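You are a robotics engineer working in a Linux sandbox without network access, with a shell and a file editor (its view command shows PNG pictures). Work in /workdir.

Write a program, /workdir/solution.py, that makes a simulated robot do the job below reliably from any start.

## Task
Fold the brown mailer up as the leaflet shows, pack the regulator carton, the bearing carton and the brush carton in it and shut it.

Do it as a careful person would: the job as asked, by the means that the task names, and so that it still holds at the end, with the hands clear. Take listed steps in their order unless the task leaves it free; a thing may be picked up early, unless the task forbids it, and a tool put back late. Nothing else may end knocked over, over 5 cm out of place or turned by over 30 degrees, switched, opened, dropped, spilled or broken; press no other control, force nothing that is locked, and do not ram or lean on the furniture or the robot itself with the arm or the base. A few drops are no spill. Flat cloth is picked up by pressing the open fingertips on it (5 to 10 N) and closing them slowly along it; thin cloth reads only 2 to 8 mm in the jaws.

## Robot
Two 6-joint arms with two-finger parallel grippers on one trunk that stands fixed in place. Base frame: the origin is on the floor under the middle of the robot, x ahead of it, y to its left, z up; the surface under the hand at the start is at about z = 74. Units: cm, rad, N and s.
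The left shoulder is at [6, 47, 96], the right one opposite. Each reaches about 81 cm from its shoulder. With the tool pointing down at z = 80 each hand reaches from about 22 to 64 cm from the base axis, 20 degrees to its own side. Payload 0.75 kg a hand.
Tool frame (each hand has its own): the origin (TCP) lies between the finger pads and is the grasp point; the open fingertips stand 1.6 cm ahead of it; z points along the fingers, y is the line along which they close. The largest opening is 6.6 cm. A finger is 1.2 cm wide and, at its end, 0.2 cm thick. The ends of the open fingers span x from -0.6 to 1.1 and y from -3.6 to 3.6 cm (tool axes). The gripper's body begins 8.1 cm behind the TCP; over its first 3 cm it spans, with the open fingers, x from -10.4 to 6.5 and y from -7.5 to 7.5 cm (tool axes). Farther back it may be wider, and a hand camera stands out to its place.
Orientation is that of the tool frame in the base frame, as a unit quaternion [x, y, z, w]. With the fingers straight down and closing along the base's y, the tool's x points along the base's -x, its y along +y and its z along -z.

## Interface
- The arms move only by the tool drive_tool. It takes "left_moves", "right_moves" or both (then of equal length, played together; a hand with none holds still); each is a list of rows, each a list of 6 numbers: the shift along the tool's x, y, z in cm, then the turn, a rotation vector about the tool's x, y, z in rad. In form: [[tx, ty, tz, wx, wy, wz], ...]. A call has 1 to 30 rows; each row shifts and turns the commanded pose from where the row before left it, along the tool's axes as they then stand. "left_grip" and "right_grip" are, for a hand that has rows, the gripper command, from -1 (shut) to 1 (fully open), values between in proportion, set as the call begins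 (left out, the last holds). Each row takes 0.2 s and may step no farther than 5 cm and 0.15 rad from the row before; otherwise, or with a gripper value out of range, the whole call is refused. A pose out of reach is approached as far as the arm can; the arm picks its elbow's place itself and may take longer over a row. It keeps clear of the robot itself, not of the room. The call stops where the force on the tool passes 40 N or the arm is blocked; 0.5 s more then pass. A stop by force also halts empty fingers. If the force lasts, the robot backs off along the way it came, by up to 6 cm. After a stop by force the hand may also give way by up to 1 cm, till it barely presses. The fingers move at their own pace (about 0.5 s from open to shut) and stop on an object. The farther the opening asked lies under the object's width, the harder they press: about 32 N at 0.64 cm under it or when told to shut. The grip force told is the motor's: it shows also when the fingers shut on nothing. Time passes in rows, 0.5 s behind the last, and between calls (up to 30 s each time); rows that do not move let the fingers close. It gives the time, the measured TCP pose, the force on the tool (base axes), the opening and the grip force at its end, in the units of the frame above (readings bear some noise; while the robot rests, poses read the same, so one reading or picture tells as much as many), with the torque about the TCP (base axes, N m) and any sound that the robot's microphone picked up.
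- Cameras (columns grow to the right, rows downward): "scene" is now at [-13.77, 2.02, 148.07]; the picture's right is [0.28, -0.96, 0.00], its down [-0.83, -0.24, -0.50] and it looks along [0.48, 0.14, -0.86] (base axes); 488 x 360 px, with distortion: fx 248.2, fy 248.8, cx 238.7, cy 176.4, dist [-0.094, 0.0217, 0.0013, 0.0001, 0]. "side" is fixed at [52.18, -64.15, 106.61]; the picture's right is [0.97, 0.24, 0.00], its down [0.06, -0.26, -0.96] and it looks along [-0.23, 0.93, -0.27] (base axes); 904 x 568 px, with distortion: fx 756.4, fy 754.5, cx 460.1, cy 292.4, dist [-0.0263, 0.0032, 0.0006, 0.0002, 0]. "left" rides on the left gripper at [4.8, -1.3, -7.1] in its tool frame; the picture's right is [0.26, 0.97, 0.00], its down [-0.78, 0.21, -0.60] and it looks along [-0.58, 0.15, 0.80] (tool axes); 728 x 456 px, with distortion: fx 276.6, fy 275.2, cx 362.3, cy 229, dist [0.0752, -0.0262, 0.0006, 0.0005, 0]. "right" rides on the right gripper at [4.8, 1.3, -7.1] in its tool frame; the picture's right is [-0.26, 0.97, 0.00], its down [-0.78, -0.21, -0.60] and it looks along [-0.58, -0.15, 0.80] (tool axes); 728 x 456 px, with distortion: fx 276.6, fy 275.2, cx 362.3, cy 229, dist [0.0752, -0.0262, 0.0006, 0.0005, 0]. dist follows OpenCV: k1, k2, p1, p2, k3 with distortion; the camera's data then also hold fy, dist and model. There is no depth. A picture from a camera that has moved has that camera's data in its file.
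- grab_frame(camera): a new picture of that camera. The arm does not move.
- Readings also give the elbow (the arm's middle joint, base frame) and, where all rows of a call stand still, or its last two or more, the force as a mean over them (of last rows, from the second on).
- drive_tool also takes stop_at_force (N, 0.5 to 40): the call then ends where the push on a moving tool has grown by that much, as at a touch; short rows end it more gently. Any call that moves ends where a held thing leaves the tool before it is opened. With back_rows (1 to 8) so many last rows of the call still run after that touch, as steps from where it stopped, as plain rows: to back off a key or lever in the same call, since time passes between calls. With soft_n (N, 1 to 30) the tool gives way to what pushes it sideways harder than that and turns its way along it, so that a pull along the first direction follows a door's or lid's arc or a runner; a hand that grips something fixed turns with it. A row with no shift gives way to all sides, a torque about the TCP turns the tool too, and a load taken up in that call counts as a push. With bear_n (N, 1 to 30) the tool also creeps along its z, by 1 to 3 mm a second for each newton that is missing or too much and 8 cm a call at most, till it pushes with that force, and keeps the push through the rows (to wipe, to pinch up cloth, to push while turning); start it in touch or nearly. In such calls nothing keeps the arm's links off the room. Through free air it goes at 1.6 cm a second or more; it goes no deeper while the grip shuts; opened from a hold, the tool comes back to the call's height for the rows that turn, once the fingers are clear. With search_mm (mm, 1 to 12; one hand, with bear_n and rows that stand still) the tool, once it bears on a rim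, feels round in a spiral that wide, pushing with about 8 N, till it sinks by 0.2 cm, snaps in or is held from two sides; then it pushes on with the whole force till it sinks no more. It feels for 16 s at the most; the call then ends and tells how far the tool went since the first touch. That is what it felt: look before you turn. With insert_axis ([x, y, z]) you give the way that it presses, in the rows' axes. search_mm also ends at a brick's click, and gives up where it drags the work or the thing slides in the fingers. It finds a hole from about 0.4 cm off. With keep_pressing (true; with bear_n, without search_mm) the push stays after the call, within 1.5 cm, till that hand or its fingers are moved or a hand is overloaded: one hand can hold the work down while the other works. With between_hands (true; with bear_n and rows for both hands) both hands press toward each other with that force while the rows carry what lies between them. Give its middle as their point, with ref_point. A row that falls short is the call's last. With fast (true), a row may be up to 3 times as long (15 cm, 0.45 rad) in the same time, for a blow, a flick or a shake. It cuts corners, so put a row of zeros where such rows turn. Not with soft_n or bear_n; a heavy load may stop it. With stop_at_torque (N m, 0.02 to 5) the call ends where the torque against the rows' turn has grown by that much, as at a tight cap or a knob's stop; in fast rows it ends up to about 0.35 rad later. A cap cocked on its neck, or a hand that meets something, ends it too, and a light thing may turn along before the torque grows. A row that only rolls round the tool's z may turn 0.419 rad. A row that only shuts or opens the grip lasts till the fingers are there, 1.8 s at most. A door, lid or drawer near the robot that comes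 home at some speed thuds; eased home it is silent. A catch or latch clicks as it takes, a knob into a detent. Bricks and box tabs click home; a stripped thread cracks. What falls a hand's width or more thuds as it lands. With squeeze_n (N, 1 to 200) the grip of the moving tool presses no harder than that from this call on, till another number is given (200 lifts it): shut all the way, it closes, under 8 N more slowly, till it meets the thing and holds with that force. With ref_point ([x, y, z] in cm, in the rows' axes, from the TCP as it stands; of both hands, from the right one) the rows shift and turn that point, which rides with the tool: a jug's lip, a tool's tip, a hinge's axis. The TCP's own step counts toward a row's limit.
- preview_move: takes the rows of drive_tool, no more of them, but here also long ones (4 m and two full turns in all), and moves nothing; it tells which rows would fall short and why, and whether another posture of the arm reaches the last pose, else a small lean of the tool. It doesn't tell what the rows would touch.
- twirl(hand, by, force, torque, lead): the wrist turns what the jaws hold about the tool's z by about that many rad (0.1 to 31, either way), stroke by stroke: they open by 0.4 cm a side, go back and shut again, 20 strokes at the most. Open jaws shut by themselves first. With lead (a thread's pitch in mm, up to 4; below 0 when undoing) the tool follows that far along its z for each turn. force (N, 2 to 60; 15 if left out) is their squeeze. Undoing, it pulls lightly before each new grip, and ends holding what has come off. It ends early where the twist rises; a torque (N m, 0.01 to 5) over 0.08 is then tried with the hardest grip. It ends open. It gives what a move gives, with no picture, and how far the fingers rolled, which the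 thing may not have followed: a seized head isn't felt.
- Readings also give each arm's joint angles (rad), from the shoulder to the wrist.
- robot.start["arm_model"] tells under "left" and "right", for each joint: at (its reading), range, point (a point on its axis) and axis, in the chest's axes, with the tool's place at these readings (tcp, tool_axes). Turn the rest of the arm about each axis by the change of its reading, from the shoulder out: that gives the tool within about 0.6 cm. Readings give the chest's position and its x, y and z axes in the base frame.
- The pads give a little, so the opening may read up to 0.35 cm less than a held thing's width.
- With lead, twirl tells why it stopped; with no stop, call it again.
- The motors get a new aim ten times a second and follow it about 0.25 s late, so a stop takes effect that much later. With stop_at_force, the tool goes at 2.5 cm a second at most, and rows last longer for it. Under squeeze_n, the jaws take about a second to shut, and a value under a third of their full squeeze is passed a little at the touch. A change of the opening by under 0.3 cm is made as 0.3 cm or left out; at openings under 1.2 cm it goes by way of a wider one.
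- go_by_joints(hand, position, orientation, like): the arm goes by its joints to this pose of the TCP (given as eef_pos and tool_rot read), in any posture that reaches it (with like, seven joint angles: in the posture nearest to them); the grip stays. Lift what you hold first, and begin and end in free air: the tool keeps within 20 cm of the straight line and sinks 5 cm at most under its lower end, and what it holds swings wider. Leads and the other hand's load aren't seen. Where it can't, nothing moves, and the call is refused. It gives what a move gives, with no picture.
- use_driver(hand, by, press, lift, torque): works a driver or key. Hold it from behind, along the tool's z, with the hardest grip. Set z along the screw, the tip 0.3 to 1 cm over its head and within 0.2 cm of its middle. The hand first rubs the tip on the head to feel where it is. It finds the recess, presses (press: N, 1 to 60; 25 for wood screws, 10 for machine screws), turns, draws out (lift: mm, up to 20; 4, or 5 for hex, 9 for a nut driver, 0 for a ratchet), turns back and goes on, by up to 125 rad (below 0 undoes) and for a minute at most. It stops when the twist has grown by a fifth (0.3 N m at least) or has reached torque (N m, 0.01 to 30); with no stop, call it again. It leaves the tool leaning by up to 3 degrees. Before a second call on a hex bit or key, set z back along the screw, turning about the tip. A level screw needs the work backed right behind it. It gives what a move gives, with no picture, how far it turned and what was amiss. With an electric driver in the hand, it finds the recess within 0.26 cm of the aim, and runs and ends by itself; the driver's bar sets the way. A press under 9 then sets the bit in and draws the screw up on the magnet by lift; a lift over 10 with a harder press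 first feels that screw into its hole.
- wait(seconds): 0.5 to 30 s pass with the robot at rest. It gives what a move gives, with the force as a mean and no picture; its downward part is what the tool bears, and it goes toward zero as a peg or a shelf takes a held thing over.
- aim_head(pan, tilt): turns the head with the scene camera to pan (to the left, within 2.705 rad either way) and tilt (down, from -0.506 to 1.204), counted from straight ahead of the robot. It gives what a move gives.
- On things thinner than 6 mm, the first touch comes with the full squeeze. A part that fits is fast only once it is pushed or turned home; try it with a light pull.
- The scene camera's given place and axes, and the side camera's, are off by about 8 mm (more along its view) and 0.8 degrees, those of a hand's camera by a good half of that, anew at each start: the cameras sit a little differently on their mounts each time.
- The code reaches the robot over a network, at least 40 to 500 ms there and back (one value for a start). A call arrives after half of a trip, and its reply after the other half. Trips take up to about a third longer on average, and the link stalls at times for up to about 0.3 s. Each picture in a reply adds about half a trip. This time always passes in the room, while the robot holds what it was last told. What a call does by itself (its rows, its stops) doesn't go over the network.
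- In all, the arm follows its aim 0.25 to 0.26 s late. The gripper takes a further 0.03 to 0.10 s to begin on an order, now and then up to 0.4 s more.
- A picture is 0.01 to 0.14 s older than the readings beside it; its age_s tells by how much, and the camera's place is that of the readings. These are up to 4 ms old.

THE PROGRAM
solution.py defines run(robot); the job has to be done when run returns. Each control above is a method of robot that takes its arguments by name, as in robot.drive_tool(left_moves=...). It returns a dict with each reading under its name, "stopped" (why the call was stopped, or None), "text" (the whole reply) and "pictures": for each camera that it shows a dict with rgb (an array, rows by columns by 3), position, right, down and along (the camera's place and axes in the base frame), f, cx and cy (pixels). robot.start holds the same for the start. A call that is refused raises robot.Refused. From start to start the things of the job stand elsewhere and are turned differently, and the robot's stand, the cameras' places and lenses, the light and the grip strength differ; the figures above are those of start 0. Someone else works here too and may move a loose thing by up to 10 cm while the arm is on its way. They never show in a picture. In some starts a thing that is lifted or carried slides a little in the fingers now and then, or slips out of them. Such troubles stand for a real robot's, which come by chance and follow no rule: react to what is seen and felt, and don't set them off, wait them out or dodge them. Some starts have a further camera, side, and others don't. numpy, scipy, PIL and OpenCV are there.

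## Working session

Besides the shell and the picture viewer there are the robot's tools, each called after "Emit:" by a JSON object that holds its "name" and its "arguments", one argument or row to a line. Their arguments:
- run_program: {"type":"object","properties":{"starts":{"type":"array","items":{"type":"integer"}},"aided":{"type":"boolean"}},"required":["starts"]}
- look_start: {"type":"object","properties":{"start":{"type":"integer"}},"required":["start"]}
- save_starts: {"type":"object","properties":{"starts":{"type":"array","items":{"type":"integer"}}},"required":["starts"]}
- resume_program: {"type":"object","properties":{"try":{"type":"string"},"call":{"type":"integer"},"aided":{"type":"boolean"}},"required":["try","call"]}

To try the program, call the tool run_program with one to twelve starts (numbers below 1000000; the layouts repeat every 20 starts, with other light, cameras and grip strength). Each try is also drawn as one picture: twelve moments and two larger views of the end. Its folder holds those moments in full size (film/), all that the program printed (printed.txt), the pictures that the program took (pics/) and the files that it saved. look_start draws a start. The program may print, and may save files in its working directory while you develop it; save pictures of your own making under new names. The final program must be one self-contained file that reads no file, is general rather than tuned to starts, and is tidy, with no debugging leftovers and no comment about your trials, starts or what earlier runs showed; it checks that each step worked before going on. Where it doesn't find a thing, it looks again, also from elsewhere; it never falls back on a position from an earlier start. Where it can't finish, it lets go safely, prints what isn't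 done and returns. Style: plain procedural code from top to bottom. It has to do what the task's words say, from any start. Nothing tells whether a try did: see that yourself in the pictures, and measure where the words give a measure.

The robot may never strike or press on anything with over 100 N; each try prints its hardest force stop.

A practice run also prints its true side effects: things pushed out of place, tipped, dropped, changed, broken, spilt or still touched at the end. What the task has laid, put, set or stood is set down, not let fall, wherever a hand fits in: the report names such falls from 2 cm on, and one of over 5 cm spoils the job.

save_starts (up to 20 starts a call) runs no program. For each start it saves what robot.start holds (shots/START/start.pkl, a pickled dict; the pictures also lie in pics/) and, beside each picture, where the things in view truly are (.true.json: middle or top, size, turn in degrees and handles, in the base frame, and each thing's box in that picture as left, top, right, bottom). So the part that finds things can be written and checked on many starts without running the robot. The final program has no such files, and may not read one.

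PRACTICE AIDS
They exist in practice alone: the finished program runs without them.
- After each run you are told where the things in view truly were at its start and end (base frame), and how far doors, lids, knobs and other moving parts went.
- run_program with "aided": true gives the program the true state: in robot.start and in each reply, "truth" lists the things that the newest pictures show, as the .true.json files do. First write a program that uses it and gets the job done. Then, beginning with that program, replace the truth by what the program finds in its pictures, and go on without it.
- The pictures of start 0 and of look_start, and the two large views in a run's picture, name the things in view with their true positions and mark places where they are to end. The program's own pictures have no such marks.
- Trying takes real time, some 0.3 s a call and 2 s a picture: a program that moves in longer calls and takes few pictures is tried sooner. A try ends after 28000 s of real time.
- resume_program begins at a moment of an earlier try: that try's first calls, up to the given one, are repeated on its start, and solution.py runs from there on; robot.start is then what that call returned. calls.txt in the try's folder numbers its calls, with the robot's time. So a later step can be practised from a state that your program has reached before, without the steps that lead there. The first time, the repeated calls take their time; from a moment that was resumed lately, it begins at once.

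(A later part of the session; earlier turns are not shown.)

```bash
    return vec(0, -side * sin(a), cos(a))


def crease(h, side, goal):
    """Press a wall that lies over the base on down to an angle."""
    for force in (14, 22, 28) + (31,) * 10:
        p = local_tip(h)
        a = np.degrees(np.arctan2(p[2] - 0.35, side * p[1] - WALL_V))
        if a > goal:
            return
        press(h, rz(S['place'][2]) @ into_wall(side, a) * force)
        if np.linalg.norm(local_tip(h) - p) > 1.5:
            return


def overfold_back(goal):
    """Push the lid over to the front from behind, working down it to the back wall."""
    h, first = 'left', S['angles']['back'] - 2

    def way(a, r, tilt, u=-4.5, off=0.6):
        R = tool(h, np.interp(a, (35, 80), (3, 12)), tilt, 90)
        return at(on_wall(1, a, r, u, off), R, into_wall(1, a) * max(0, a - 55) * 0.27 / r)

    behind = on_wall(1, first, 18, 0, 0)[1] + 4
    arc = [(65, 17, 78), (80, 17, 80), (95, 17, 80), (108, 17, 72), (120, 16, 62), (130, 13, 52), (136, 9.5, 40),
           (141, 6.8, 30)]
    goto(h, at(vec(-7, 5, 27), tool(h, 0, 60, 90)), SHUT)
    move(h, [at(vec(-4.5, behind, 26), tool(h, 0, 72, 90)), at(vec(-4.5, behind, 19), tool(h, 0, 76, 90)),
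             way(first, 17, 78, off=2.5)], free=True)
    move(h, [way(first, 17, 78)] + [way(*point) for point in arc if point[0] > first], step=2)
    move(h, [way(147, 6.5, 25, off=0.35)], step=0.5)
    crease(h, 1, goal)
    move(h, [tip(h)] + [way(*point) for point in arc[:0:-1]] + [way(72, 17, 78), way(72, 21, 70, -11, 2)],
         step=2, free=True)
    move(h, [at(vec(-17, 2, 23), tool(h, 0, 50, 90))], free=True)
    S['angles'].update(back=89, left_back_ear=-26, right_back_ear=-26)


def fold_back():
    """Hold the blank down with the right hand from here on, and crease the back wall."""
    glance('right', {'back': 6, 'front': 6})
    goto('right', at(vec(16, 0, 8), tool('right', 10, 38)))
    hold_down('right', 14.8, 0, tool('right', 10, 38))
    glance('left', {'back': 6, 'lid': 5, 'tuck': 10})
    for goal in (153, 155, 157):
        overfold_back(goal)
        glance('left', {'back': 8, 'front': 8, 'left_back_ear': 10}, [{'back': 70}, {'back': 50}])
        if S['angles']['back'] > 86:
            return
    if S['angles']['back'] < 80:
        raise Stuck('the back wall does not stay up')


def reach_front(R):
    for pose in (at(vec(-20, -6, 20), tool('left', 0, 20, 60)), at(vec(-12, -9, 14), R)):
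        goto('left', pose)


def raise_front():
    """Get an open finger under the pried front wall and push it past upright."""
    h, R = 'left', leaning(-V, 5, -U)
    reach_front(R)
    goto(h, at(vec(4, -9, 8), R), OPEN)
    move(h, [at(vec(4, -10.45, 0.35), R, -3 * UP)], step=0.45)
    press(h, -4 * UP)
    level = local_tip(h)[2] - MID_CARD

    def way(a):
        r, off = np.interp(a, (0, 40, 80), (6.5, 6.2, 5.6)), np.interp(a, (40, 90), (0, 0.2))
        return at(on_wall(-1, a, r, 4, off) + vec(0, 3, level + 0.2 * (1 - cos(a))), R, np.interp(a, (30, 60), (4, 0)) * V)

    move(h, [(*way(0)[:2], way(0)[2] - 4 * UP)] + [way(a) for a in range(8, 41, 8)], step=0.5)
    move(h, [way(a) for a in np.linspace(40, 110, 9)[1:]], step=1.2)
    move(h, [way(a) for a in range(100, 49, -10)] + [lifted(way(45), 6)], free=True)


def overfold_front(goal):
    h, R = 'left', leaning(-V, 12, -U)

    def way(a, off=0.5):
        return at(on_wall(-1, a, 6, 4, off), R, into_wall(-1, a) * (a - 50) * 0.045)

    goto(h, at(vec(4, -13, 9.5), R), SHUT)
    move(h, [at(vec(4, v, z), R) for v, z in ((-13, 3), (-11.2, 3), (-9.6, 4.6))] + [way(a) for a in range(80, 141, 10)],
         step=1.5)
    move(h, [way(148, off=0.3)], step=0.5)
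    crease(h, -1, goal)
    move(h, [tip(h)] + [way(a) for a in range(140, 69, -10)] + [at(vec(4, -10, 10), R)], step=1.5, free=True)
    S['angles'].update(front=82, left_front_ear=-6, right_front_ear=-6)


def fold_front():
    for goal in (146, 149, 152):
        if S['angles']['front'] < 35:
            if S['angles']['front'] < PRIED:
                pry('left', 'front')
            raise_front()
        else:
            reach_front(leaning(-V, 12, -U))
        overfold_front(goal)
        glance('left', {'back': 6, 'front': 6, 'left_back_ear': 10, 'left_front_ear': 8},
               [{'front': a} for a in (55, 25, 5)])
        if S['angles']['front'] > 74:
            return
    raise Stuck('the front wall does not stay up')


def push_ear(h, side):
    """Swing an ear of the front (side -1) or back (side 1) wall in, pushing low so that the wall stays up."""
    s, z = SIDE[h], 3.4 if side > 0 else 2.9

    def way(a, r=4.3, off=0.75):
        def blend(*values):
            return np.interp(a, (30, 90, 120, 160), values)

        R = (tool(h, blend(5, -10, -14, -15), 58, 76) if side > 0
             else tool(h, blend(-20, -10, 0, 8), blend(48, 54, 57, 54), blend(60, 75, 80, 100)))
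        v = 5.8 - r * sin(a) + off * cos(a) + z * blend(0.1, 0.12, 0.25, 0.4)
        return at(vec(s * (8.5 + r * cos(a) + off * sin(a)), side * v, z), R,
                  -vec(s * sin(a), side * cos(a), 0) * np.interp(a, (0, 155), (0, 2.5)))

    first = -42 if side > 0 else -20
    goto(h, lifted(way(-20 if side > 0 else 0, 12, 1), 5), SHUT)
    move(h, [way(first, 8, 1.5) if side > 0 else way(0, 9, 3.6), way(first, 4.4, 1.5)])
    move(h, [way(a) for a in (first, first / 2, *range(0, 121, 15))], step=1.0)
    move(h, [way(a) for a in (135, 145, 160)], step=1.0)
    move(h, [way(a) for a in (140, 120, 100, 80)] + [lifted(way(80, 4, 9), 3)], step=1.5, free=True)


def fold_ears(h, walls):
    """Fold one side's ears in. walls holds the angles to which the walls sink in doing so."""
    ears = {h + '_back_ear': 1, h + '_front_ear': -1}
    for _ in range(3):
        for ear, side in ears.items():
            if S['angles'][ear] < 60:
                push_ear(h, side)
                S['angles'][ear] = 86
        S['angles'].update(walls)
        glance(h, dict.fromkeys([*walls, *ears], 10), [{ear: a} for ear in ears for a in (35, -10)])
        if all(S['angles'][ear] > 60 for ear in ears):
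            return
    raise Stuck(f'the {h} ears do not stay in')


def hold_front(h):
    """Pinch the front wall, set it upright and press the mailer down by it."""
    s = SIDE[h]
    R, p = turn(V, s * 17) @ leaning(-V, 0, s * U), vec(s * 5, -WALL_V, 4.8)
    for _ in range(3):
        top = p - 3.4 * cos(S['angles']['front']) * V
        goto(h, at(top + vec(s * 2, 0, 9), R), 6)
        move(h, [at(top, R)], free=True)
        if pinch(h, at(p, R), 6):
            press(h, -18 * UP)
            S['angles']['front'] = 90
            return
        leave_front(h)
        glance(h, {'front': 10})
    raise Stuck('the front wall cannot be held')


def leave_front(h):
    move(h, [tip(h)] * 3 + [lifted(tip(h), 0, 6)], 3, free=True)


def fold_left_ears():
    fold_ears('left', {'back': 78, 'front': 68})


def fold_right_ears():
    hold_front('left')
    lift_off('right', 8)
    glance('right', {'back': 10, 'right_back_ear': 10, 'right_front_ear': 10})
    fold_ears('right', {'back': 66})


# ---------------------------------------------------------------- side walls

def raise_side(h):
    """Pinch the inner wall and bring the outer wall upright by it once, to crease it."""
    s, R = SIDE[h], turn(U, 9) @ leaning(SIDE[h] * U, 0, -V)

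    def way(a):
        return at(vec(s * (8.82 + 7.58 * cos(a)), -1.4, 4.33 + 7.58 * sin(a)), R)

    for _ in range(4):
        pry(h, h + '_inner')
        if scoop(h, h + '_inner', vec(s * 16.4, -1.4, MID_CARD), R, 2.6):
            move(h, [way(a) for a in (10, 25, 40, 55, 70, 80, 90)], step=1)
            move(h, [way(a) for a in (75, 60, 45)], step=1)
            move(h, [way(45)] * 3 + [at(vec(s * 16.2, -1.4, 15), R)], OPEN, free=True)
            S['angles'].update(side_angles(h, 40, 2, 33))
            return
        S['angles'][h + '_inner'] = 25
    raise Stuck(f'the {h} inner wall cannot be taken')


def right_back(h):
    """Set the back wall just short of upright.

    Leaning more, it lifts its ear into the side wall's fold; leaning less, the lid's wing is in the way.
    """
    s = SIDE[h]

    def way(a, u=5.0):
        R = tool(h, np.interp(a, (50, 80), (-8, 10)), 82, 90)
        return at(on_wall(1, a, 20.5, s * u, 0.6), R, into_wall(1, a) * max(0, a - 60) * 0.012)

    for goal in (88.5, 90.5, 93):
        if S['angles']['back'] < 84.5:
            goto(h, at(vec(s * 24, 4, 22), tool(h, 0, 45, 90)), SHUT)
            goto(h, way(52, 15))
            move(h, [way(a) for a in (52, 60, 75, 82)], step=2)
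            move(h, [way(goal)], step=0.6)
            move(h, [way(82), way(76), way(70), way(70, 15)], step=2, free=True)
            goto(h, at(vec(s * 24, 2, 22), tool(h, 0, 45, 90)))
            S['angles']['back'] = 87
        glance(h, {'back': 6, **side_angles(h, 8, 8, 10)}, [{'back': 72}, side_angles(h, 90, 90, 90)])
        if S['angles']['back'] >= 84.5:
            return
    if S['angles']['back'] < 80:
        raise Stuck('the back wall does not stay upright')


def iron(h):
    """Push the side wall upright and press its top strip flat with the side of the shut fingers."""
    s = SIDE[h]

    def way(u, z, tilt=88, force=0):
        R = tool(h, -9, tilt, 90)
        return at(vec(s * u, -1.2, z) - R @ vec(1.7, 0, -2.4), R, force * vec(-s * (tilt - 58) / 110, 0, -1))

    goto(h, way(24, 13, 70), SHUT)
    move(h, [way(22, 8.5, 82), way(16, 9), way(12, 9.3), way(9.2, 8.9)], step=1.2, free=True)
    for point in ((8.7, 7.9, 88, 6), (8.5, 7.3, 86, 29), (8.5, 7.2, 70, 27), (8.5, 7.2, 60, 24)):
        if not move(h, [way(*point)], step=0.4):
            break
    move(h, [way(8.5, 8, 58), way(11, 10.5, 58), way(17, 13.5, 55), way(24, 15, 50)], step=2, free=True)


def roll_side(h):
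    """Roll the inner wall down inside with one finger, the other one outside, and press its tabs home."""
    s = SIDE[h]

    def way(u, z, tilt=0, jaws=OPEN, force=0):
        R = tool(h, 0, tilt, 178)
        return at(vec(s * u, -2.4, z) - across(R, s * U * cos(tilt) - UP * sin(tilt)) * jaws / 2, R, -force * UP)

    entry = [way(u, z, 17) for u, z in ((18, 13), (16, 11), (13, 9.6), (9, 8.8), (5, 7.4), (3.6, 6.6))]
    goto(h, at(vec(s * 24, -3, 17), tool(h, 0, 20, 120)))
    goto(h, entry[0], OPEN)
    move(h, entry[1:4], step=1.2, free=True)
    move(h, entry[4:], step=0.8)
    for u, z, tilt, jaws in ((3.6, 5.8, 12, 5.7), (4.2, 3.6, 6, 4.8), (5.0, 2.3, 2, 4.0), (5.8, 1.6, 0, 3.2)):
        move(h, [way(u, z, tilt, jaws)] * 2, jaws, step=0.7)
        if local_tip(h)[2] > z + 1.0 or width(h) > jaws + 0.35:
            move(h, [way(3.6, 5.8, 12)] + entry[::-1], OPEN, step=1.2, free=True)
            return
    z = local_tip(h)[2]
    clamp = way(7.9, z + 0.7, 0, 1)
    move(h, [way(7.0, z + 0.2, 0, 2), way(7.9, z + 0.5, 0, 1), clamp], SHUT)
    move(h, [clamp] * 2)
    move(h, [clamp] * 3, SHUT, squeeze_n=8)
    for rise in (0.2, -0.3, -0.8):
        if S['clicks'] < 2 and width(h) < 1.6:
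            move(h, [way(7.9, z + rise, 0, 1, 8)], step=0.3)
    move(h, [way(7.9, 2.2, 0, 1)] * 3, max(3.5, width(h) + 2), squeeze_n=200)
    move(h, [way(7.9, 6, 0, 1), at(vec(s * 8.4, -2.2, 10), turn(U, 9) @ tool(h, 0, 0, 178))], free=True)


def fold_side(h):
    """Fold a side wall over its ears until both its tabs have clicked into the base."""
    raise_side(h)
    S['clicks'] = 0
    for _ in range(4):
        right_back(h)
        for step in (iron, roll_side):
            step(h)
            if S['clicks'] >= 2:
                S['angles'].update(locked_side(h), back=88)
                return
        S['angles'].update(side_angles(h, 50, 45, 45))
    raise Stuck(f'the tabs of the {h} wall do not click in')


def fold_right_side():
    fold_side('right')


def fold_left_side():
    glance('right')
    hold_front('right')
    leave_front('left')
    fold_side('left')


def place_tray():
    """Draw the tray closer by its front wall, which the right hand still holds."""
    h = 'right'
    glance('left')
    goto('left', parked('left'))
    for _ in range(3):
        grip = local_tip(h), rz(S['place'][2]).T @ tip(h)[1]
        move(h, [tip(h)])
        haul(h, grip, [S['packing']], 0.25)
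        leave_front(h)
        glance(h, {'lid': 5})
        if is_at(S['packing']):
            break
        hold_front(h)
    else:
        raise Stuck('the tray does not come to where it can be packed')
    glance('left', {'lid': 5})


# ---------------------------------------------------------------- the lid

def on_lid(panel, p, R, force=(0, 0, 0), **angles):
    """A pose that is given on the flat blank and rides on a panel, the back wall being upright."""
    M, t = folded(panel, {'back': 90, **angles})
    return at(M @ p + t, M @ R, force)


def on_tuck(h, tuck, lid=0, u=4.5, force=(0, 0, 0)):
    return on_lid('tuck', vec(SIDE[h] * u, 26.7, MID_CARD), leaning(SIDE[h] * U, 90, -V), force, tuck=tuck, lid=lid)


def beside_lid(h):
    goto(h, at(vec(SIDE[h] * 24, 2, 21), tool(h, 0, 40)), OPEN)


def take_tuck(h):
    """Pinch the tuck flap from the side."""
    tuck, lid = S['angles']['tuck'], S['angles']['lid']
    beside_lid(h)
    goto(h, on_tuck(h, tuck, lid, 16))
    for u in (4.5, 3.7, 3):
        move(h, [on_tuck(h, tuck, lid, u)], OPEN, free=True)
        if pinch(h, aim(h)):
            return
    raise Stuck('the tuck flap cannot be taken from the side')


def leave_tuck(h):
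    tuck, lid = S['angles']['tuck'], S['angles']['lid']
    move(h, [on_tuck(h, tuck, lid, u) for u in (4.5, 4.5, 4.5, 17)], 4, free=True)


def crease_tuck():
    """Fold the tuck flap with the left hand, which then keeps the lid steady by it."""
    chart_cartons()
    for h in ('right', 'left'):
        travel(h, watch_pose(h), OPEN)
        glance(h, {'lid': 5, 'tuck': 10})
    take_tuck('left')
    for angles in ((45, 60, 75, 90, 100, 112, 120), (90, 70, 45)):
        move('left', [on_tuck('left', a, force=-6 * UP) for a in angles], step=1)
    S['angles'].update(lid=0, tuck=45)


def fold_wing(h):
    """Swing a wing in with one finger, then squeeze it onto the lid against the other."""
    s, wing = SIDE[h], h + '_wing'
    R = leaning(s * U, 90, V)

    def way(a, jaws=OPEN, r=4.7):
        return on_lid('lid', vec(s * (7.7 + r * cos(a) + 0.3 * sin(a)), 19,
                                 MID_CARD + r * sin(a) - 0.3 * cos(a) - jaws / 2), R)

    for _ in range(3):
        goto(h, way(-10, r=12), OPEN)
        move(h, [way(-22)], free=True)
        move(h, [way(a) for a in (-10, *range(0, 106, 15), 118)], step=0.8)
        for a, jaws in ((122, 4.9), (135, 3.9), (147, 3.0)):
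            move(h, [way(a, jaws)] * 2, jaws, step=0.7)
        move(h, [on_lid('lid', vec(s * 3.2, 19, 0.5), R)] * 3, 1.0)
        move(h, [way(a) for a in (135, 110, 90, 75)], OPEN, step=1)
        move(h, [way(20, r=12)], free=True)
        S['angles'][wing] = 90
        reconsider(shoot('scene'), [{wing: 30}, {wing: 0}])
        if S['angles'][wing] > 60:
            return
    raise Stuck(f'the {h} wing does not stay folded')


def fold_wings():
    goto('right', at(vec(22, 2, 19), tool('right', 0, 50, 90)))
    fold_wing('right')
    take_tuck('right')
    leave_tuck('left')
    press('right', -6 * UP)
    fold_wing('left')


def dip_lid(dips):
    """Swing the lid to these angles by the tuck flap, which leads its wings into the tray, and let go."""
    for angles in dips:
        move('right', [on_tuck('right', 48, a, force=-3 * UP) for a in angles], step=1)
    S['angles'].update(lid=dips[-1][-1], tuck=48)
    leave_tuck('right')
    S['angles'].update(lid=33, tuck=50)
    beside_lid('right')


def hold_rim():
    """Hold the tray down by the top of its left wall."""
    h, R = 'left', tool('left', -5, 58, 90)
    goto(h, at(vec(-18, -1, 13), R), SHUT)
    track(h, [at(vec(u, -1, z), R) for u, z in ((-10.5, 9), (-8.4, 8.3), (-8.3, 8.0))], step=1.5)
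    move(h, [(*lifted(aim(h), -0.6), -5 * UP)], step=0.3)
    press(h, rz(S['place'][2]) @ vec(3, 0, -16))


def fork(lean):
    return turn(U, lean) @ tool('right', 0, 20, 90)


def outside(panel, v, lid, tuck=0, off=MID_CARD):
    """A point on the outer face of the lid or the tuck flap."""
    M, t = folded(panel, {'back': 90, 'lid': lid, 'tuck': tuck})
    return M @ vec(0, v, -off) + t


def tuck_in():
    """With one finger on the lid and one on the tuck flap, curl the flap and lead it behind the front wall."""
    h, jaws, low = 'right', 4.0, 3.4

    def way(lid, tuck, off=MID_CARD):
        front = outside('tuck', TUCK_V + low, lid, tuck, off)
        span = outside('lid', TUCK_V - np.sqrt(jaws ** 2 - (low * sin(tuck)) ** 2) + low * cos(tuck), lid) - front
        lean = max(0, np.degrees(np.arctan2(span[2], span[1])))
        return at(front + vec(0, cos(lean), sin(lean)) * jaws / 2, fork(lean))

    goto(h, at(vec(14, -3, 22), fork(0)), jaws)
    goto(h, way(33, 43, 3))
    track(h, [way(*point) for point in ((33, 43, 1), (33, 48), (33, 66), (35, 84), (38, 100), (42, 110), (47, 116),
                                        (54, 117), (62, 116), (70, 113))])
    move(h, [on_top(70, 12, jaws)], step=0.7)


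def on_top(lid, lean=0, jaws=OPEN, force=0):
    """The rear finger on the lid near its front edge."""
    return at(outside('lid', 20, lid) - vec(0, cos(lean), sin(lean)) * jaws / 2, fork(lean), -force * UP)


def press_lid():
    h = 'right'
    move(h, [on_top(72)], OPEN, step=0.7)
    move(h, [on_top(a, force=3) for a in (80, 87, 92)], step=0.5)
    move(h, [on_top(94, force=12)], step=0.3)
    lift_off(h, 5)


def shut_lid():
    """Tuck the lid in and press it home; then see, with the hands clear, that it stays down."""
    dip_lid([(8, 16, 24, 32, 40, 50, 58, 66), (50, 40, 30)])
    for _ in range(3):
        hold_rim()
        if S['angles']['lid'] < 70:
            tuck_in()
        else:
            goto('right', lifted(on_top(72), 4), OPEN)
        press_lid()
        lift_off('left', 5)
        S['angles'].update(lid=90, tuck=90)
        goto('left', watch_pose('left'), OPEN)
        glance('right', {'lid': 12, 'tuck': 20},
               [{'lid': lid, 'tuck': tuck} for lid, tuck in ((78, 100), (62, 65), (50, 60), (35, 55))])
        if S['angles']['lid'] > 84:
            return
        if S['angles']['lid'] < 70:
            take_tuck('right')
            dip_lid([(40, 30, 22)])
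    raise Stuck('the lid does not stay shut')


# ---------------------------------------------------------------- the job

def begin(robot):
    S.clear()
    S.update(
        robot=robot, reading=robot.start,
        clicks=0,  # the clicks heard
        carrier=None,  # the hand that carries a carton
        offset={h: np.zeros(6) for h in SIDE},  # true joint angles less those read
        aim={}, lead={}, command={}, push={},  # for each hand, the last row of plan_rows()
        estimate=np.zeros(33), covariance=np.diag(FIRST_SPREAD ** 2),  # see ERRORS_OF
        place=vec(0, 0, -np.pi / 2), angles=dict.fromkeys(PANELS, 0),  # the mailer and its folds
        place_for={},  # the mailer's place as each hand last saw it
        cartons={},  # the places of the cartons that are not packed yet
        inland=None, things=None, heights=np.zeros(GRID.shape[:2]),  # charts; heights has the cartons too
        folding=FOLDING, packing=PACKING)
    for h in SIDE:
        take_stock(h)


def let_go():
    """Set down a carton that is still in a hand, open both hands and lift them clear."""
    for h in SIDE:
        try:
            if S['carrier'] == h:
                move(h, [lifted(tip(h), TABLE + 0.6 - tip(h)[0][2])], step=0.5, stop_at_force=8)
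            move(h, [tip(h)] * 3, min(OPEN, width(h) + 2), squeeze_n=200)
            lift_off(h, np.clip(TABLE + 12 - tip(h)[0][2], 3, 12))
        except Stuck as trouble:
            print(f'The {h} hand is not clear: {trouble}.')


STEPS = (
    ('find the mailer', survey),
    ('move the cartons out of its way', clear_bench),
    ('take the blank by its tuck flap', fetch_blank),
    ('bring it to the folding place', place_blank),
    ('pry up its side and front panels', pry_panels),
    ('fold the back wall up', fold_back),
    ('fold the front wall up', fold_front),
    ('fold the left ears in', fold_left_ears),
    ('fold the right ears in', fold_right_ears),
    ('roll and lock the right wall', fold_right_side),
    ('roll and lock the left wall', fold_left_side),
    ('bring the tray to the packing place', place_tray),
    ('pack the regulator carton', lambda: pack('regulator')),
    ('pack the bearing carton', lambda: pack('bearing')),
    ('pack the brush carton', lambda: pack('brush')),
    ('fold the tuck flap', crease_tuck),
    ('fold the wings', fold_wings),
    ('shut the lid', shut_lid))


def run(robot):
    begin(robot)
    for number, (_, step) in enumerate(STEPS):
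        try:
            step()
        except Exception as trouble:
            let_go()
            print(f'Stopped, because {trouble}. Not done:', '; '.join(what for what, _ in STEPS[number:]) + '.')
            return
    print('The mailer is folded, packed and shut.')
EOF
cat > devrun.py <<'EOF'
"""Logging wrapper round mailer.py for practice runs."""
import sys, pickle, glob, re, traceback, cv2, numpy as np
sys.path.insert(0, '/workdir')
import mailer as M
from mailer import S
D = dict(calls=0, T={}, views=0, prev={}, last=None, file=None, time=0)
def note(*a):
    print(re.sub(r' +', ' ', ' '.join(str(np.round(x, 2) if isinstance(x, (np.ndarray, float)) else x) for x in a)).replace('[ ', '[').replace(' ]', ']'), file=D['file'], flush=True)
class Spy:
    def __init__(s, robot): s.robot, s.Refused, s.start = robot, robot.Refused, robot.start; s.see(robot.start)
    def see(s, r):
        if 'truth' in r: D['T'].update({t['name'].replace('brown mailer', '').strip(): t for t in r['truth']})
        D['time'] = r.get('time', D['time']); return r
    def __getattr__(s, name):
        def call(**a):
            try: r = getattr(s.robot, name)(**a)
            except s.Refused as e: note('REFUSED', where(), str(e)[:200]); raise
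            D['calls'] += 1; return s.see(r)
        return call
def where(skip=('move', 'drive', 'goto', 'descend', 'press', 'lift_off', 'pinch', 'track', 'sight', 'locate', 'reconsider', 'shoot', '<lambda>', '<genexpr>', 'spy')):
    fs = [f for f in traceback.extract_stack() if f.filename.endswith('mailer.py')]; top = [f for f in fs if f.name not in skip] or fs
    return f'{top[-1].name}:{top[-1].lineno}' if top else ''
def changes(all_=False):
    T = D['T']; out = ''
    if '' not in T: return ''
    m = T['']; p = [*m['centre'], m['yaw'], m['tilt']]
    if all_ or D['last'] is None or (np.abs(np.subtract(p, D['last'])) > (0.25, 0.25, 0.25, 0.9, 1.5)).any(): D['last'] = p; out = f'@{p[0]},{p[1]},{p[2]} {p[3]:.0f}/{p[4]:.0f} '
    for n, t in T.items():
        k = ''.join(w[0] for w in n.split())
        if 'now' in t and (abs(t['now'] - D['prev'].get(k, 0)) > 1.9 or all_ and abs(t['now']) > 1.5): D['prev'][k] = t['now']; out += f"{k}={t['now']:.0f} "
        if n.endswith(' carton') and np.abs(np.subtract(t['centre'], D['prev'].get(n, t['centre']))).max() > 0.4: out += f"{n[:3]}{t['centre']}{t['yaw']:.0f}/{t.get('tilt', 0):.0f} "; D['prev'][n] = t['centre']
        if n.endswith(' carton'): D['prev'].setdefault(n, t['centre'])
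    return out
def wrap(name):
    def deco(f):
        g = getattr(M, name); setattr(M, name, lambda *a, **k: f(g, *a, **k))
    return deco
def save(pic, tag, draw):
    D['views'] += 1; im = pic['rgb'][:, :, ::-1].copy(); draw(im, M.lens(pic)[0]); cv2.putText(im, f"{D['views']} {tag} call {D['calls']}", (5, 20), 0, 0.6, (255, 255, 255), 2); cv2.imwrite(f"view_{D['views']:03d}.jpg", im)
    return D['views']
def dump(pic, *extra):
    pickle.dump(({k: v for k, v in pic.items() if k not in ('edge', 'bench', 'card', 'label', *M.CARTONS)}, {k: S[k] for k in ('place', 'angles', 'estimate', 'covariance', 'offset', 'aim')}, D['T'], *extra), open(f"view_{D['views'] + 1:03d}.pkl", 'wb'))
def mailer_lines(im, project):
    for k in M.PANELS: cv2.polylines(im, [(project(M.rim_points(k, S['place'], S['angles'])) * 4).round().astype(np.int32)], True, (255, 255, 0), 1, cv2.LINE_AA, 2)
def instrument():
    @wrap('move')
    def _(f, h, path, *a, **k):
        n = D['calls']; goal = path[-1][0]; ok = f(h, path, *a, **k); r = S['reading']; B = M.rz(S['place'][2])
        extra = [l[:130] for l in r['text'].split('\n') if not re.match(r'stops so far|left_|right_|chest|head|time|(left|right) joints', l)]
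        note(D['calls'], where(), h[0], M.local_tip(h).round(1), 'e', ((M.tip(h)[0] - goal) @ B).round(1), 'F', (r[h + '_contact_force'] @ B).round(0).astype(int), 'w', M.width(h), changes(), *extra, *([] if ok else ['STOP']))
        for c in D.get('watch', ()): cv2.imwrite(f"w_{D['calls']:03d}_{c}.jpg", M.shoot(c)['rgb'][..., ::-1])
        return ok
    @wrap('locate')
    def _(f, pic, loose, *a):
        dump(pic, loose, *a); ok = f(pic, loose, *a); T = D['T'].get(''); p = S['place'] * (1, 1, 57.3)
        note('  view', save(pic, pic['camera'], mailer_lines), where(), pic['camera'], '' if ok else 'REJECTED', f"wrong={100 * M.misfit(pic, M.lens(pic)[0], S['place'], S['angles']):.1f}", p, *[f"{k}={S['angles'][k]:.1f}" for k in loose], *(('err', p - M.vec(*T['centre'][:2], T['yaw'])) if T else ()), changes())
        return ok
    @wrap('reconsider')
    def _(f, pic, doubts):
        if not doubts: return False
        project, old = M.lens(pic)[0], dict(S['angles'])
        def agree(a):
            i = M.silhouette(project, S['place'], a, pic['card'].shape) > 0; return pic['card'][i].sum() - pic['bench'][i].sum()
        base = agree(old); changed = f(pic, doubts)
        note('  doubts', *([save(pic, 'doubt', mailer_lines)] if 'wing' in str(doubts) else []), where(), [round(float(100 * (agree({**old, **d}) / base - 1)), 1) for d in doubts], *(('CHANGED', {k: v for k, v in S['angles'].items() if v != old[k]}) if changed else ()))
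        return changed
    @wrap('find_mailer')
    def _(f, pic, span):
        got = f(pic, span); note('  find_mailer', where(), float(got[0]), got[1] is not None and got[1] * (1, 1, 57.3)); return got
    @wrap('find_carton')
    def _(f, pic, kind, near):
        dump(pic, kind, near); score, spot = f(pic, kind, near); T = D['T'].get(kind + ' carton')
        draw = lambda im, project: spot is None or cv2.polylines(im, [(cv2.convexHull(project(M.cuboid(kind, spot)).astype(np.float32)) * 4).astype(np.int32)], True, (0, 0, 255), 1, cv2.LINE_AA, 2)
        note('  view', save(pic, kind, draw), where(), pic['camera'], kind, float(score), spot is not None and spot * (1, 1, 57.3), 'true', T and (T['centre'], T['yaw'])); return score, spot
    @wrap('seen_in_tray')
    def _(f, h, kind):
        shoot = M.shoot; M.shoot = lambda c: (lambda p: (dump(p), save(p, 'tray', mailer_lines), p)[2])(shoot(c))
        try: area = f(h, kind)
        finally: M.shoot = shoot
        note('  view', D['views'], 'in tray', kind, float(area), changes()); return area
    @wrap('pick')
    def _(f, kind, job):
        note('  pick', kind, *[f'{k}={job[k]}' for k in ('hand', 'lean', 'mount', 'tilt')], job.get('goal')); ok = f(kind, job)
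        if not ok: note('PICK FAILED')
        return ok
    @wrap('put')
    def _(f, *a):
        ok = f(*a)
        if not ok: note('CARTON LOST')
        return ok
def mark(n):
    note('MARK', n, M.STEPS[n - 1][0], '| call', D['calls'], 't', D['time'], changes(True))
    pickle.dump(({k: v for k, v in S.items() if k != 'robot'}, {k: v for k, v in D.items() if k != 'file'}), open(f'mk_{n:02d}.pkl', 'wb'))
def resume(robot):
    key = lambda r: np.r_[r['left_eef_pos'], r['right_eef_pos']]; best = (0.6, None)
    for f in sorted(glob.glob('/workdir/runs/*/mk_*.pkl'), reverse=True):
        s, d = pickle.load(open(f, 'rb')); off = abs(key(s['reading']) - key(robot.start)).max()
        if abs(d['time'] - robot.start['time']) < 2 and off < best[0] - 0.005: best = off, f, s, d
    S.update(best[2]); D.update(best[3]); note('resumed', best[1]); return int(best[1][-6:-4])
def run(robot, until=99, then=None):
    D['file'] = open('log.txt', 'w'); instrument(); robot = Spy(robot); M.begin(robot)
    first = resume(robot) if robot.start['time'] > 1 else 0
    try:
        for n in range(first, min(until, len(M.STEPS))): M.STEPS[n][1](); mark(n + 1)
        if then: then()
    except Exception as e:
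        note('FAILED', [(f.name, f.lineno) for f in traceback.extract_tb(e.__traceback__)][1:], repr(e)[:200]); M.let_go()
EOF
cat > dry2.py <<'EOF'
"""Geometric dry run of mailer.py: python dry2.py START"""
import sys, pickle, traceback, numpy as np
import mailer as M
from mailer import S, SIDE, vec, rz, Rotation
from dev import start, truth
from scipy.spatial import cKDTree
def hexa(a, b, n=0.7):
    out = []
    for t in np.linspace(0, 1, max(2, int(abs(a[4]-b[4])/n)+2)):
        x0, x1, y0, y1, z = np.array(a)*(1-t)+np.array(b)*t
        X, Y = np.meshgrid(np.linspace(x0, x1, max(2, int(abs(x1-x0)/n)+2)), np.linspace(y0, y1, max(2, int(abs(y1-y0)/n)+2))); k = np.ones(X.shape, bool)
        if 0 < t < 1: k[1:-1, 1:-1] = False
        out.append(np.c_[X[k], Y[k], np.full(k.sum(), z)])
    return np.vstack(out)
FING = np.vstack([hexa((-.6, .6, 0, .2, 1.6), (-2.6, 3.0, 0.1, 2.5, -3.7), .5), hexa((-2.6, 3.0, .1, 2.5, -3.7), (-2.6, 3.0, .1, 2.5, -8), .8)])
BODY = np.vstack([hexa((-3.5, 3.5, -7.5, 7.5, -8), (-3.5, 3.5, -7.5, 7.5, -10.5)), hexa((3.5, 6.5, -2.8, 2.8, -8), (3.5, 6.5, -2.8, 2.8, -10)), hexa((-12, -4, -2.7, 2.7, -9.3), (-12, -4, -2.7, 2.7, -14)), hexa((-3, 3, -3, 3, -10.5), (-3, 3, -3, 3, -22), 1.2)])
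def cloud(p, R, w):
    F = np.vstack([FING+[0, w/2, 0], (FING+[0, w/2, 0])*[1, -1, 1]]); return F@R.T+p, BODY@R.T+p
def pdist(P, name):
    R, t = M.placed(name, S['place'], S['angles']); Q = (P-t)@R; A = np.array(M.PANELS[name][3], float); B = np.roll(A, -1, 0); D = B-A
    d = Q[:, None, :2]-A; k = np.clip((d*D).sum(-1)/((D*D).sum(-1)+1e-9), 0, 1); e = np.linalg.norm(d-k[..., None]*D, axis=-1).min(1)
    cr = ((A[:, 1] > Q[:, None, 1]) != (B[:, 1] > Q[:, None, 1])) & (d[..., 0] < D[:, 0]*d[..., 1]/np.where(D[:, 1] == 0, 1e-9, D[:, 1])); e[cr.sum(1) % 2 == 1] = 0
    return np.hypot(e, Q[:, 2]-0.15).min()-0.15
BAD, W, C = {}, {h: 6.6 for h in SIDE}, dict(t=0, calls=0, pics=0, stage=0, margin=0.45)
def callers(): return [f.name for f in traceback.extract_stack() if f.filename.endswith('mailer.py')][::-1]
def move(h, path, jaws=None, step=3.0, free=False, **o):
    plan = M.plan_rows(h, M.fill_in(h, path, step)); st = callers(); C['t'] += 0.2 * len(plan) + 0.7; C['calls'] += 1; worst = {}
    def low(k, v): worst[h[0] + k] = min(worst.get(h[0] + k, 99), v)
    for a, b in zip(plan, plan[1:]):
        if np.linalg.norm(a[2][0] - b[2][0]) > 5 or np.linalg.norm(M.rotation_between(a[2][1], b[2][1])) > 0.15: print('!!! ROW TOO LONG', st[:2])
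    if jaws is not None: W[h] = jaws or {'rock': 6.1, 'roll_side': 0.85, 'pinch': 0.2}.get(st[0], W[h] if st[0] == 'put' else M.CARTONS[C['kind']][1] - 0.1 if st[0] == 'pick' else 0)
    other = cKDTree(np.vstack(cloud(*M.tcp_at(M.OTHER[h], S['aim'][M.OTHER[h]]), W[M.OTHER[h]])))
    for q, *_ in plan[1::2] + plan[-1:]:
        F, B = cloud(*M.tcp_at(h, q), W[h]); A = np.vstack([F, B]); e, w = M.links(h, q)[:2]
        low(':reach', 60.6 - np.linalg.norm(w - M.shoulder(h))); low(':q5', abs(q[4]) * 5); low(':table', B[:, 2].min() - 76); low(':hands', other.query(A, distance_upper_bound=5)[0].min())
        low(':beam', np.hypot(np.maximum(A[:, 0] - 17.7, 0), np.maximum(A[:, 2] - 83.3, 0)).min())
        ring = np.array([(3.2*np.cos(t), 3.2*np.sin(t), -1) for t in np.arange(0, 6.2, 0.8)] + [(0, 0, -3.4)]); Q = np.vstack([A[::5], (np.linspace(w, e, 9)[:, None] + ring).reshape(-1, 3)]); H = M.value_at(Q, S['heights'])
        if (H > 3).any(): low(':stand', ((Q[:, 2] - 74 - H)[H > 3]).min() / 2.4 - 1)
        for name in M.PANELS:
            if M.rim_points(name, S['place'], S['angles'])[:, 2].max() > 74.5 and (st[0] in ('goto', 'travel') or st[0] in ('put', 'pack', 'pick', 'rock')):
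                low('b:' + name, pdist(B, name))
                if st[0] in ('goto', 'travel'): low('f:' + name, pdist(F, name))
    for k, v in worst.items():
        if v < C['margin']: d = BAD.setdefault((C['stage'], '<'.join(st[:2])), {}); d[k] = min(d.get(k, 9), round(float(v), 1))
    S['aim'][h], S['lead'][h], S['command'][h], S['push'][h] = plan[-1]; q = S['aim'][h] - S['offset'][h]; p, R = M.tcp_at(h, q)
    if st[0] == 'roll_side' and o.get('squeeze_n') == 8: S['clicks'] = 2
    S['reading'] = {**S['reading'], h + '_eef_pos': p, h + '_tool_rot': Rotation.from_matrix(R).as_quat(), h + '_joint angles': np.insert(q, 2, 0), h + '_grip_width': W[h]}
    return True
class Robot:
    Refused = KeyError
    def grab_frame(s, camera): C['pics'] += 1; return {'pictures': {camera: s.start['pictures']['scene']}}
def patch(n):
    T = truth(n); robot = Robot(); robot.start = start(n); M.begin(robot); pick = M.pick; place = lambda t: vec(*t['centre'][:2], np.radians(t['yaw']))
    M.move = move; M.locate = lambda *a: True; M.reconsider = lambda *a: False; M.seen_in_tray = lambda *a: 9
    M.find_mailer = lambda pic, span: (1, place(T['brown mailer']) if span == 180 else S['place'])
    M.find_carton = lambda pic, kind, near: (1, near if near is not None else S['cartons'].get(kind, place(T[kind + ' carton'])))
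    M.pick = lambda kind, job: (C.update(kind=kind), pick(kind, job))[1]
    M.chart_things = lambda pic, inland: (lambda H: H * ((inland > 2) | (H > 3)))(np.load(f'tmp/relief_{n}.npy'))
if __name__ == '__main__':
    n = int(sys.argv[1]); patch(n % 20); first = 0
    if len(sys.argv) > 2:
        s, _ = pickle.load(open(sys.argv[2], 'rb')); S.update(s); first = int(sys.argv[2][-6:-4]); C['margin'] = 1.2; W.update({h: M.width(h) for h in SIDE})
    try:
        for C['stage'] in range(first, int(sys.argv[3]) if len(sys.argv) > 3 else len(M.STEPS)): M.STEPS[C['stage']][1]()
    except Exception as e: print('FAILED', [(f.name, f.lineno) for f in traceback.extract_tb(e.__traceback__)][1:], repr(e))
    for k, v in BAD.items(): print('  ', *k, ' '.join(f'{a}={b}' for a, b in v.items()))
    print('time', round(C['t']), 'calls', C['calls'], 'pics', C['pics'])
EOF
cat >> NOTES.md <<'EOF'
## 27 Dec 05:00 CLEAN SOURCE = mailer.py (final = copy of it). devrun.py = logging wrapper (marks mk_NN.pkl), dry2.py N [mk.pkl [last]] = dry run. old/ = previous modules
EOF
ls tmp/relief_* | wc -l; awk 'length>120' mailer.py | wc -l; (time python dry2.py 0) 2>&1 | tail -30
```

```text
20
2
   2 rock<take_flat_tuck l:stand=0.4
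   2 press<rock l:stand=0.4
   2 descend<scoop l:stand=0.0
   3 place_blank l:hands=0.2
   5 overfold_back<fold_back l:stand=-1.6
   7 goto<push_ear l:stand=-1.7
   7 push_ear<fold_ears l:stand=-1.5 l:table=0.4
   8 push_ear<fold_ears r:table=0.4
   12 travel<approach rf:right_wing=0.3
   12 put<pack rb:tuck=-0.1
   12 pack<<lambda> rb:tuck=-0.1
   13 put<pack lb:tuck=0.1
   13 pack<<lambda> lb:tuck=0.1
   14 travel<put lb:lid=0.3 lb:tuck=-0.1 lf:left_wing=0.0
   14 put<pack lb:tuck=0.1
   14 pack<<lambda> lb:tuck=0.1
   17 dip_lid<shut_lid r:table=-0.1
time 1034 calls 402 pics 53

real	0m22.907s
user	0m22.599s
sys	0m0.281s
```

```bash
cd /workdir && ls && wc -l mailer.py devrun.py && cat devrun.py
```

```text
__pycache__
dev.py
devrun.py
dry.py
dry2.py
first.py
geo.py
job.py
kin.py
lg.py
mailer.py
matplotlib_free.py
mot.py
mot0.py
old
pack.py
pics
plan.py
redry.py
runs
shots
show.py
solution.py
start0
steps.py
tmp
tools_mont.py
trial.py
views.py
vis.py
vis0.py
 1972 mailer.py
  107 devrun.py
 2079 total
"""Logging wrapper round mailer.py for practice runs."""
import sys, pickle, glob, re, traceback, cv2, numpy as np
sys.path.insert(0, '/workdir')
import mailer as M
from mailer import S
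D = dict(calls=0, T={}, views=0, prev={}, last=None, file=None, time=0)
def note(*a):
    print(re.sub(r' +', ' ', ' '.join(str(np.round(x, 2) if isinstance(x, (np.ndarray, float)) else x) for x in a)).replace('[ ', '[').replace(' ]', ']'), file=D['file'], flush=True)
class Spy:
    def __init__(s, robot): s.robot, s.Refused, s.start = robot, robot.Refused, robot.start; s.see(robot.start)
    def see(s, r):
        if 'truth' in r: D['T'].update({t['name'].replace('brown mailer', '').strip(): t for t in r['truth']})
        D['time'] = r.get('time', D['time']); return r
    def __getattr__(s, name):
        def call(**a):
            try: r = getattr(s.robot, name)(**a)
            except s.Refused as e: note('REFUSED', where(), str(e)[:200]); raise
            D['calls'] += 1; return s.see(r)
        return call
def where(skip=('move', 'drive', 'goto', 'descend', 'press', 'lift_off', 'pinch', 'track', 'sight', 'locate', 'reconsider', 'shoot', '<lambda>', '<genexpr>', 'spy')):
    fs = [f for f in traceback.extract_stack() if f.filename.endswith('mailer.py')]; top = [f for f in fs if f.name not in skip] or fs
    return f'{top[-1].name}:{top[-1].lineno}' if top else ''
def changes(all_=False):
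    T = D['T']; out = ''
    if '' not in T: return ''
    m = T['']; p = [*m['centre'], m['yaw'], m['tilt']]
    if all_ or D['last'] is None or (np.abs(np.subtract(p, D['last'])) > (0.25, 0.25, 0.25, 0.9, 1.5)).any(): D['last'] = p; out = f'@{p[0]},{p[1]},{p[2]} {p[3]:.0f}/{p[4]:.0f} '
    for n, t in T.items():
        k = ''.join(w[0] for w in n.split())
        if 'now' in t and (abs(t['now'] - D['prev'].get(k, 0)) > 1.9 or all_ and abs(t['now']) > 1.5): D['prev'][k] = t['now']; out += f"{k}={t['now']:.0f} "
        if n.endswith(' carton') and np.abs(np.subtract(t['centre'], D['prev'].get(n, t['centre']))).max() > 0.4: out += f"{n[:3]}{t['centre']}{t['yaw']:.0f}/{t.get('tilt', 0):.0f} "; D['prev'][n] = t['centre']
        if n.endswith(' carton'): D['prev'].setdefault(n, t['centre'])
    return out
def wrap(name):
    def deco(f):
        g = getattr(M, name); setattr(M, name, lambda *a, **k: f(g, *a, **k))
    return deco
def save(pic, tag, draw):
    D['views'] += 1; im = pic['rgb'][:, :, ::-1].copy(); draw(im, M.lens(pic)[0]); cv2.putText(im, f"{D['views']} {tag} call {D['calls']}", (5, 20), 0, 0.6, (255, 255, 255), 2); cv2.imwrite(f"view_{D['views']:03d}.jpg", im)
    return D['views']
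def dump(pic, *extra):
    pickle.dump(({k: v for k, v in pic.items() if k not in ('edge', 'bench', 'card', 'label', *M.CARTONS)}, {k: S[k] for k in ('place', 'angles', 'estimate', 'covariance', 'offset', 'aim')}, D['T'], *extra), open(f"view_{D['views'] + 1:03d}.pkl", 'wb'))
def mailer_lines(im, project):
    for k in M.PANELS: cv2.polylines(im, [(project(M.rim_points(k, S['place'], S['angles'])) * 4).round().astype(np.int32)], True, (255, 255, 0), 1, cv2.LINE_AA, 2)
def instrument():
    @wrap('move')
    def _(f, h, path, *a, **k):
        n = D['calls']; goal = path[-1][0]; ok = f(h, path, *a, **k); r = S['reading']; B = M.rz(S['place'][2])
        extra = [l[:130] for l in r['text'].split('\n') if not re.match(r'stops so far|left_|right_|chest|head|time|(left|right) joints', l)]
        note(D['calls'], where(), h[0], M.local_tip(h).round(1), 'e', ((M.tip(h)[0] - goal) @ B).round(1), 'F', (r[h + '_contact_force'] @ B).round(0).astype(int), 'w', M.width(h), changes(), *extra, *([] if ok else ['STOP']))
        for c in D.get('watch', ()): cv2.imwrite(f"w_{D['calls']:03d}_{c}.jpg", M.shoot(c)['rgb'][..., ::-1])
        return ok
    @wrap('locate')
    def _(f, pic, loose, *a):
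        dump(pic, loose, *a); ok = f(pic, loose, *a); T = D['T'].get(''); p = S['place'] * (1, 1, 57.3)
        note('  view', save(pic, pic['camera'], mailer_lines), where(), pic['camera'], '' if ok else 'REJECTED', f"wrong={100 * M.misfit(pic, M.lens(pic)[0], S['place'], S['angles']):.1f}", p, *[f"{k}={S['angles'][k]:.1f}" for k in loose], *(('err', p - M.vec(*T['centre'][:2], T['yaw'])) if T else ()), changes())
        return ok
    @wrap('reconsider')
    def _(f, pic, doubts):
        if not doubts: return False
        project, old = M.lens(pic)[0], dict(S['angles'])
        def agree(a):
            i = M.silhouette(project, S['place'], a, pic['card'].shape) > 0; return pic['card'][i].sum() - pic['bench'][i].sum()
        base = agree(old); changed = f(pic, doubts)
        note('  doubts', *([save(pic, 'doubt', mailer_lines)] if 'wing' in str(doubts) else []), where(), [round(float(100 * (agree({**old, **d}) / base - 1)), 1) for d in doubts], *(('CHANGED', {k: v for k, v in S['angles'].items() if v != old[k]}) if changed else ()))
        return changed
    @wrap('find_mailer')
    def _(f, pic, span):
        got = f(pic, span); note('  find_mailer', where(), float(got[0]), got[1] is not None and got[1] * (1, 1, 57.3)); return got
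    @wrap('find_carton')
    def _(f, pic, kind, near):
        dump(pic, kind, near); score, spot = f(pic, kind, near); T = D['T'].get(kind + ' carton')
        draw = lambda im, project: spot is None or cv2.polylines(im, [(cv2.convexHull(project(M.cuboid(kind, spot)).astype(np.float32)) * 4).astype(np.int32)], True, (0, 0, 255), 1, cv2.LINE_AA, 2)
        note('  view', save(pic, kind, draw), where(), pic['camera'], kind, float(score), spot is not None and spot * (1, 1, 57.3), 'true', T and (T['centre'], T['yaw'])); return score, spot
    @wrap('seen_in_tray')
    def _(f, h, kind):
        shoot = M.shoot; M.shoot = lambda c: (lambda p: (dump(p), save(p, 'tray', mailer_lines), p)[2])(shoot(c))
        try: area = f(h, kind)
        finally: M.shoot = shoot
        note('  view', D['views'], 'in tray', kind, float(area), changes()); return area
    @wrap('pick')
    def _(f, kind, job):
        note('  pick', kind, *[f'{k}={job[k]}' for k in ('hand', 'lean', 'mount', 'tilt')], job.get('goal')); ok = f(kind, job)
        if not ok: note('PICK FAILED')
        return ok
    @wrap('put')
    def _(f, *a):
        ok = f(*a)
        if not ok: note('CARTON LOST')
        return ok
def mark(n):
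    note('MARK', n, M.STEPS[n - 1][0], '| call', D['calls'], 't', D['time'], changes(True))
    pickle.dump(({k: v for k, v in S.items() if k != 'robot'}, {k: v for k, v in D.items() if k != 'file'}), open(f'mk_{n:02d}.pkl', 'wb'))
def resume(robot):
    key = lambda r: np.r_[r['left_eef_pos'], r['right_eef_pos']]; best = (0.6, None)
    for f in sorted(glob.glob('/workdir/runs/*/mk_*.pkl'), reverse=True):
        s, d = pickle.load(open(f, 'rb')); off = abs(key(s['reading']) - key(robot.start)).max()
        if abs(d['time'] - robot.start['time']) < 2 and off < best[0] - 0.005: best = off, f, s, d
    S.update(best[2]); D.update(best[3]); note('resumed', best[1]); return int(best[1][-6:-4])
def run(robot, until=99, then=None):
    D['file'] = open('log.txt', 'w'); instrument(); robot = Spy(robot); M.begin(robot)
    first = resume(robot) if robot.start['time'] > 1 else 0
    try:
        for n in range(first, min(until, len(M.STEPS))): M.STEPS[n][1](); mark(n + 1)
        if then: then()
    except Exception as e:
        note('FAILED', [(f.name, f.lineno) for f in traceback.extract_tb(e.__traceback__)][1:], repr(e)[:200]); M.let_go()
```

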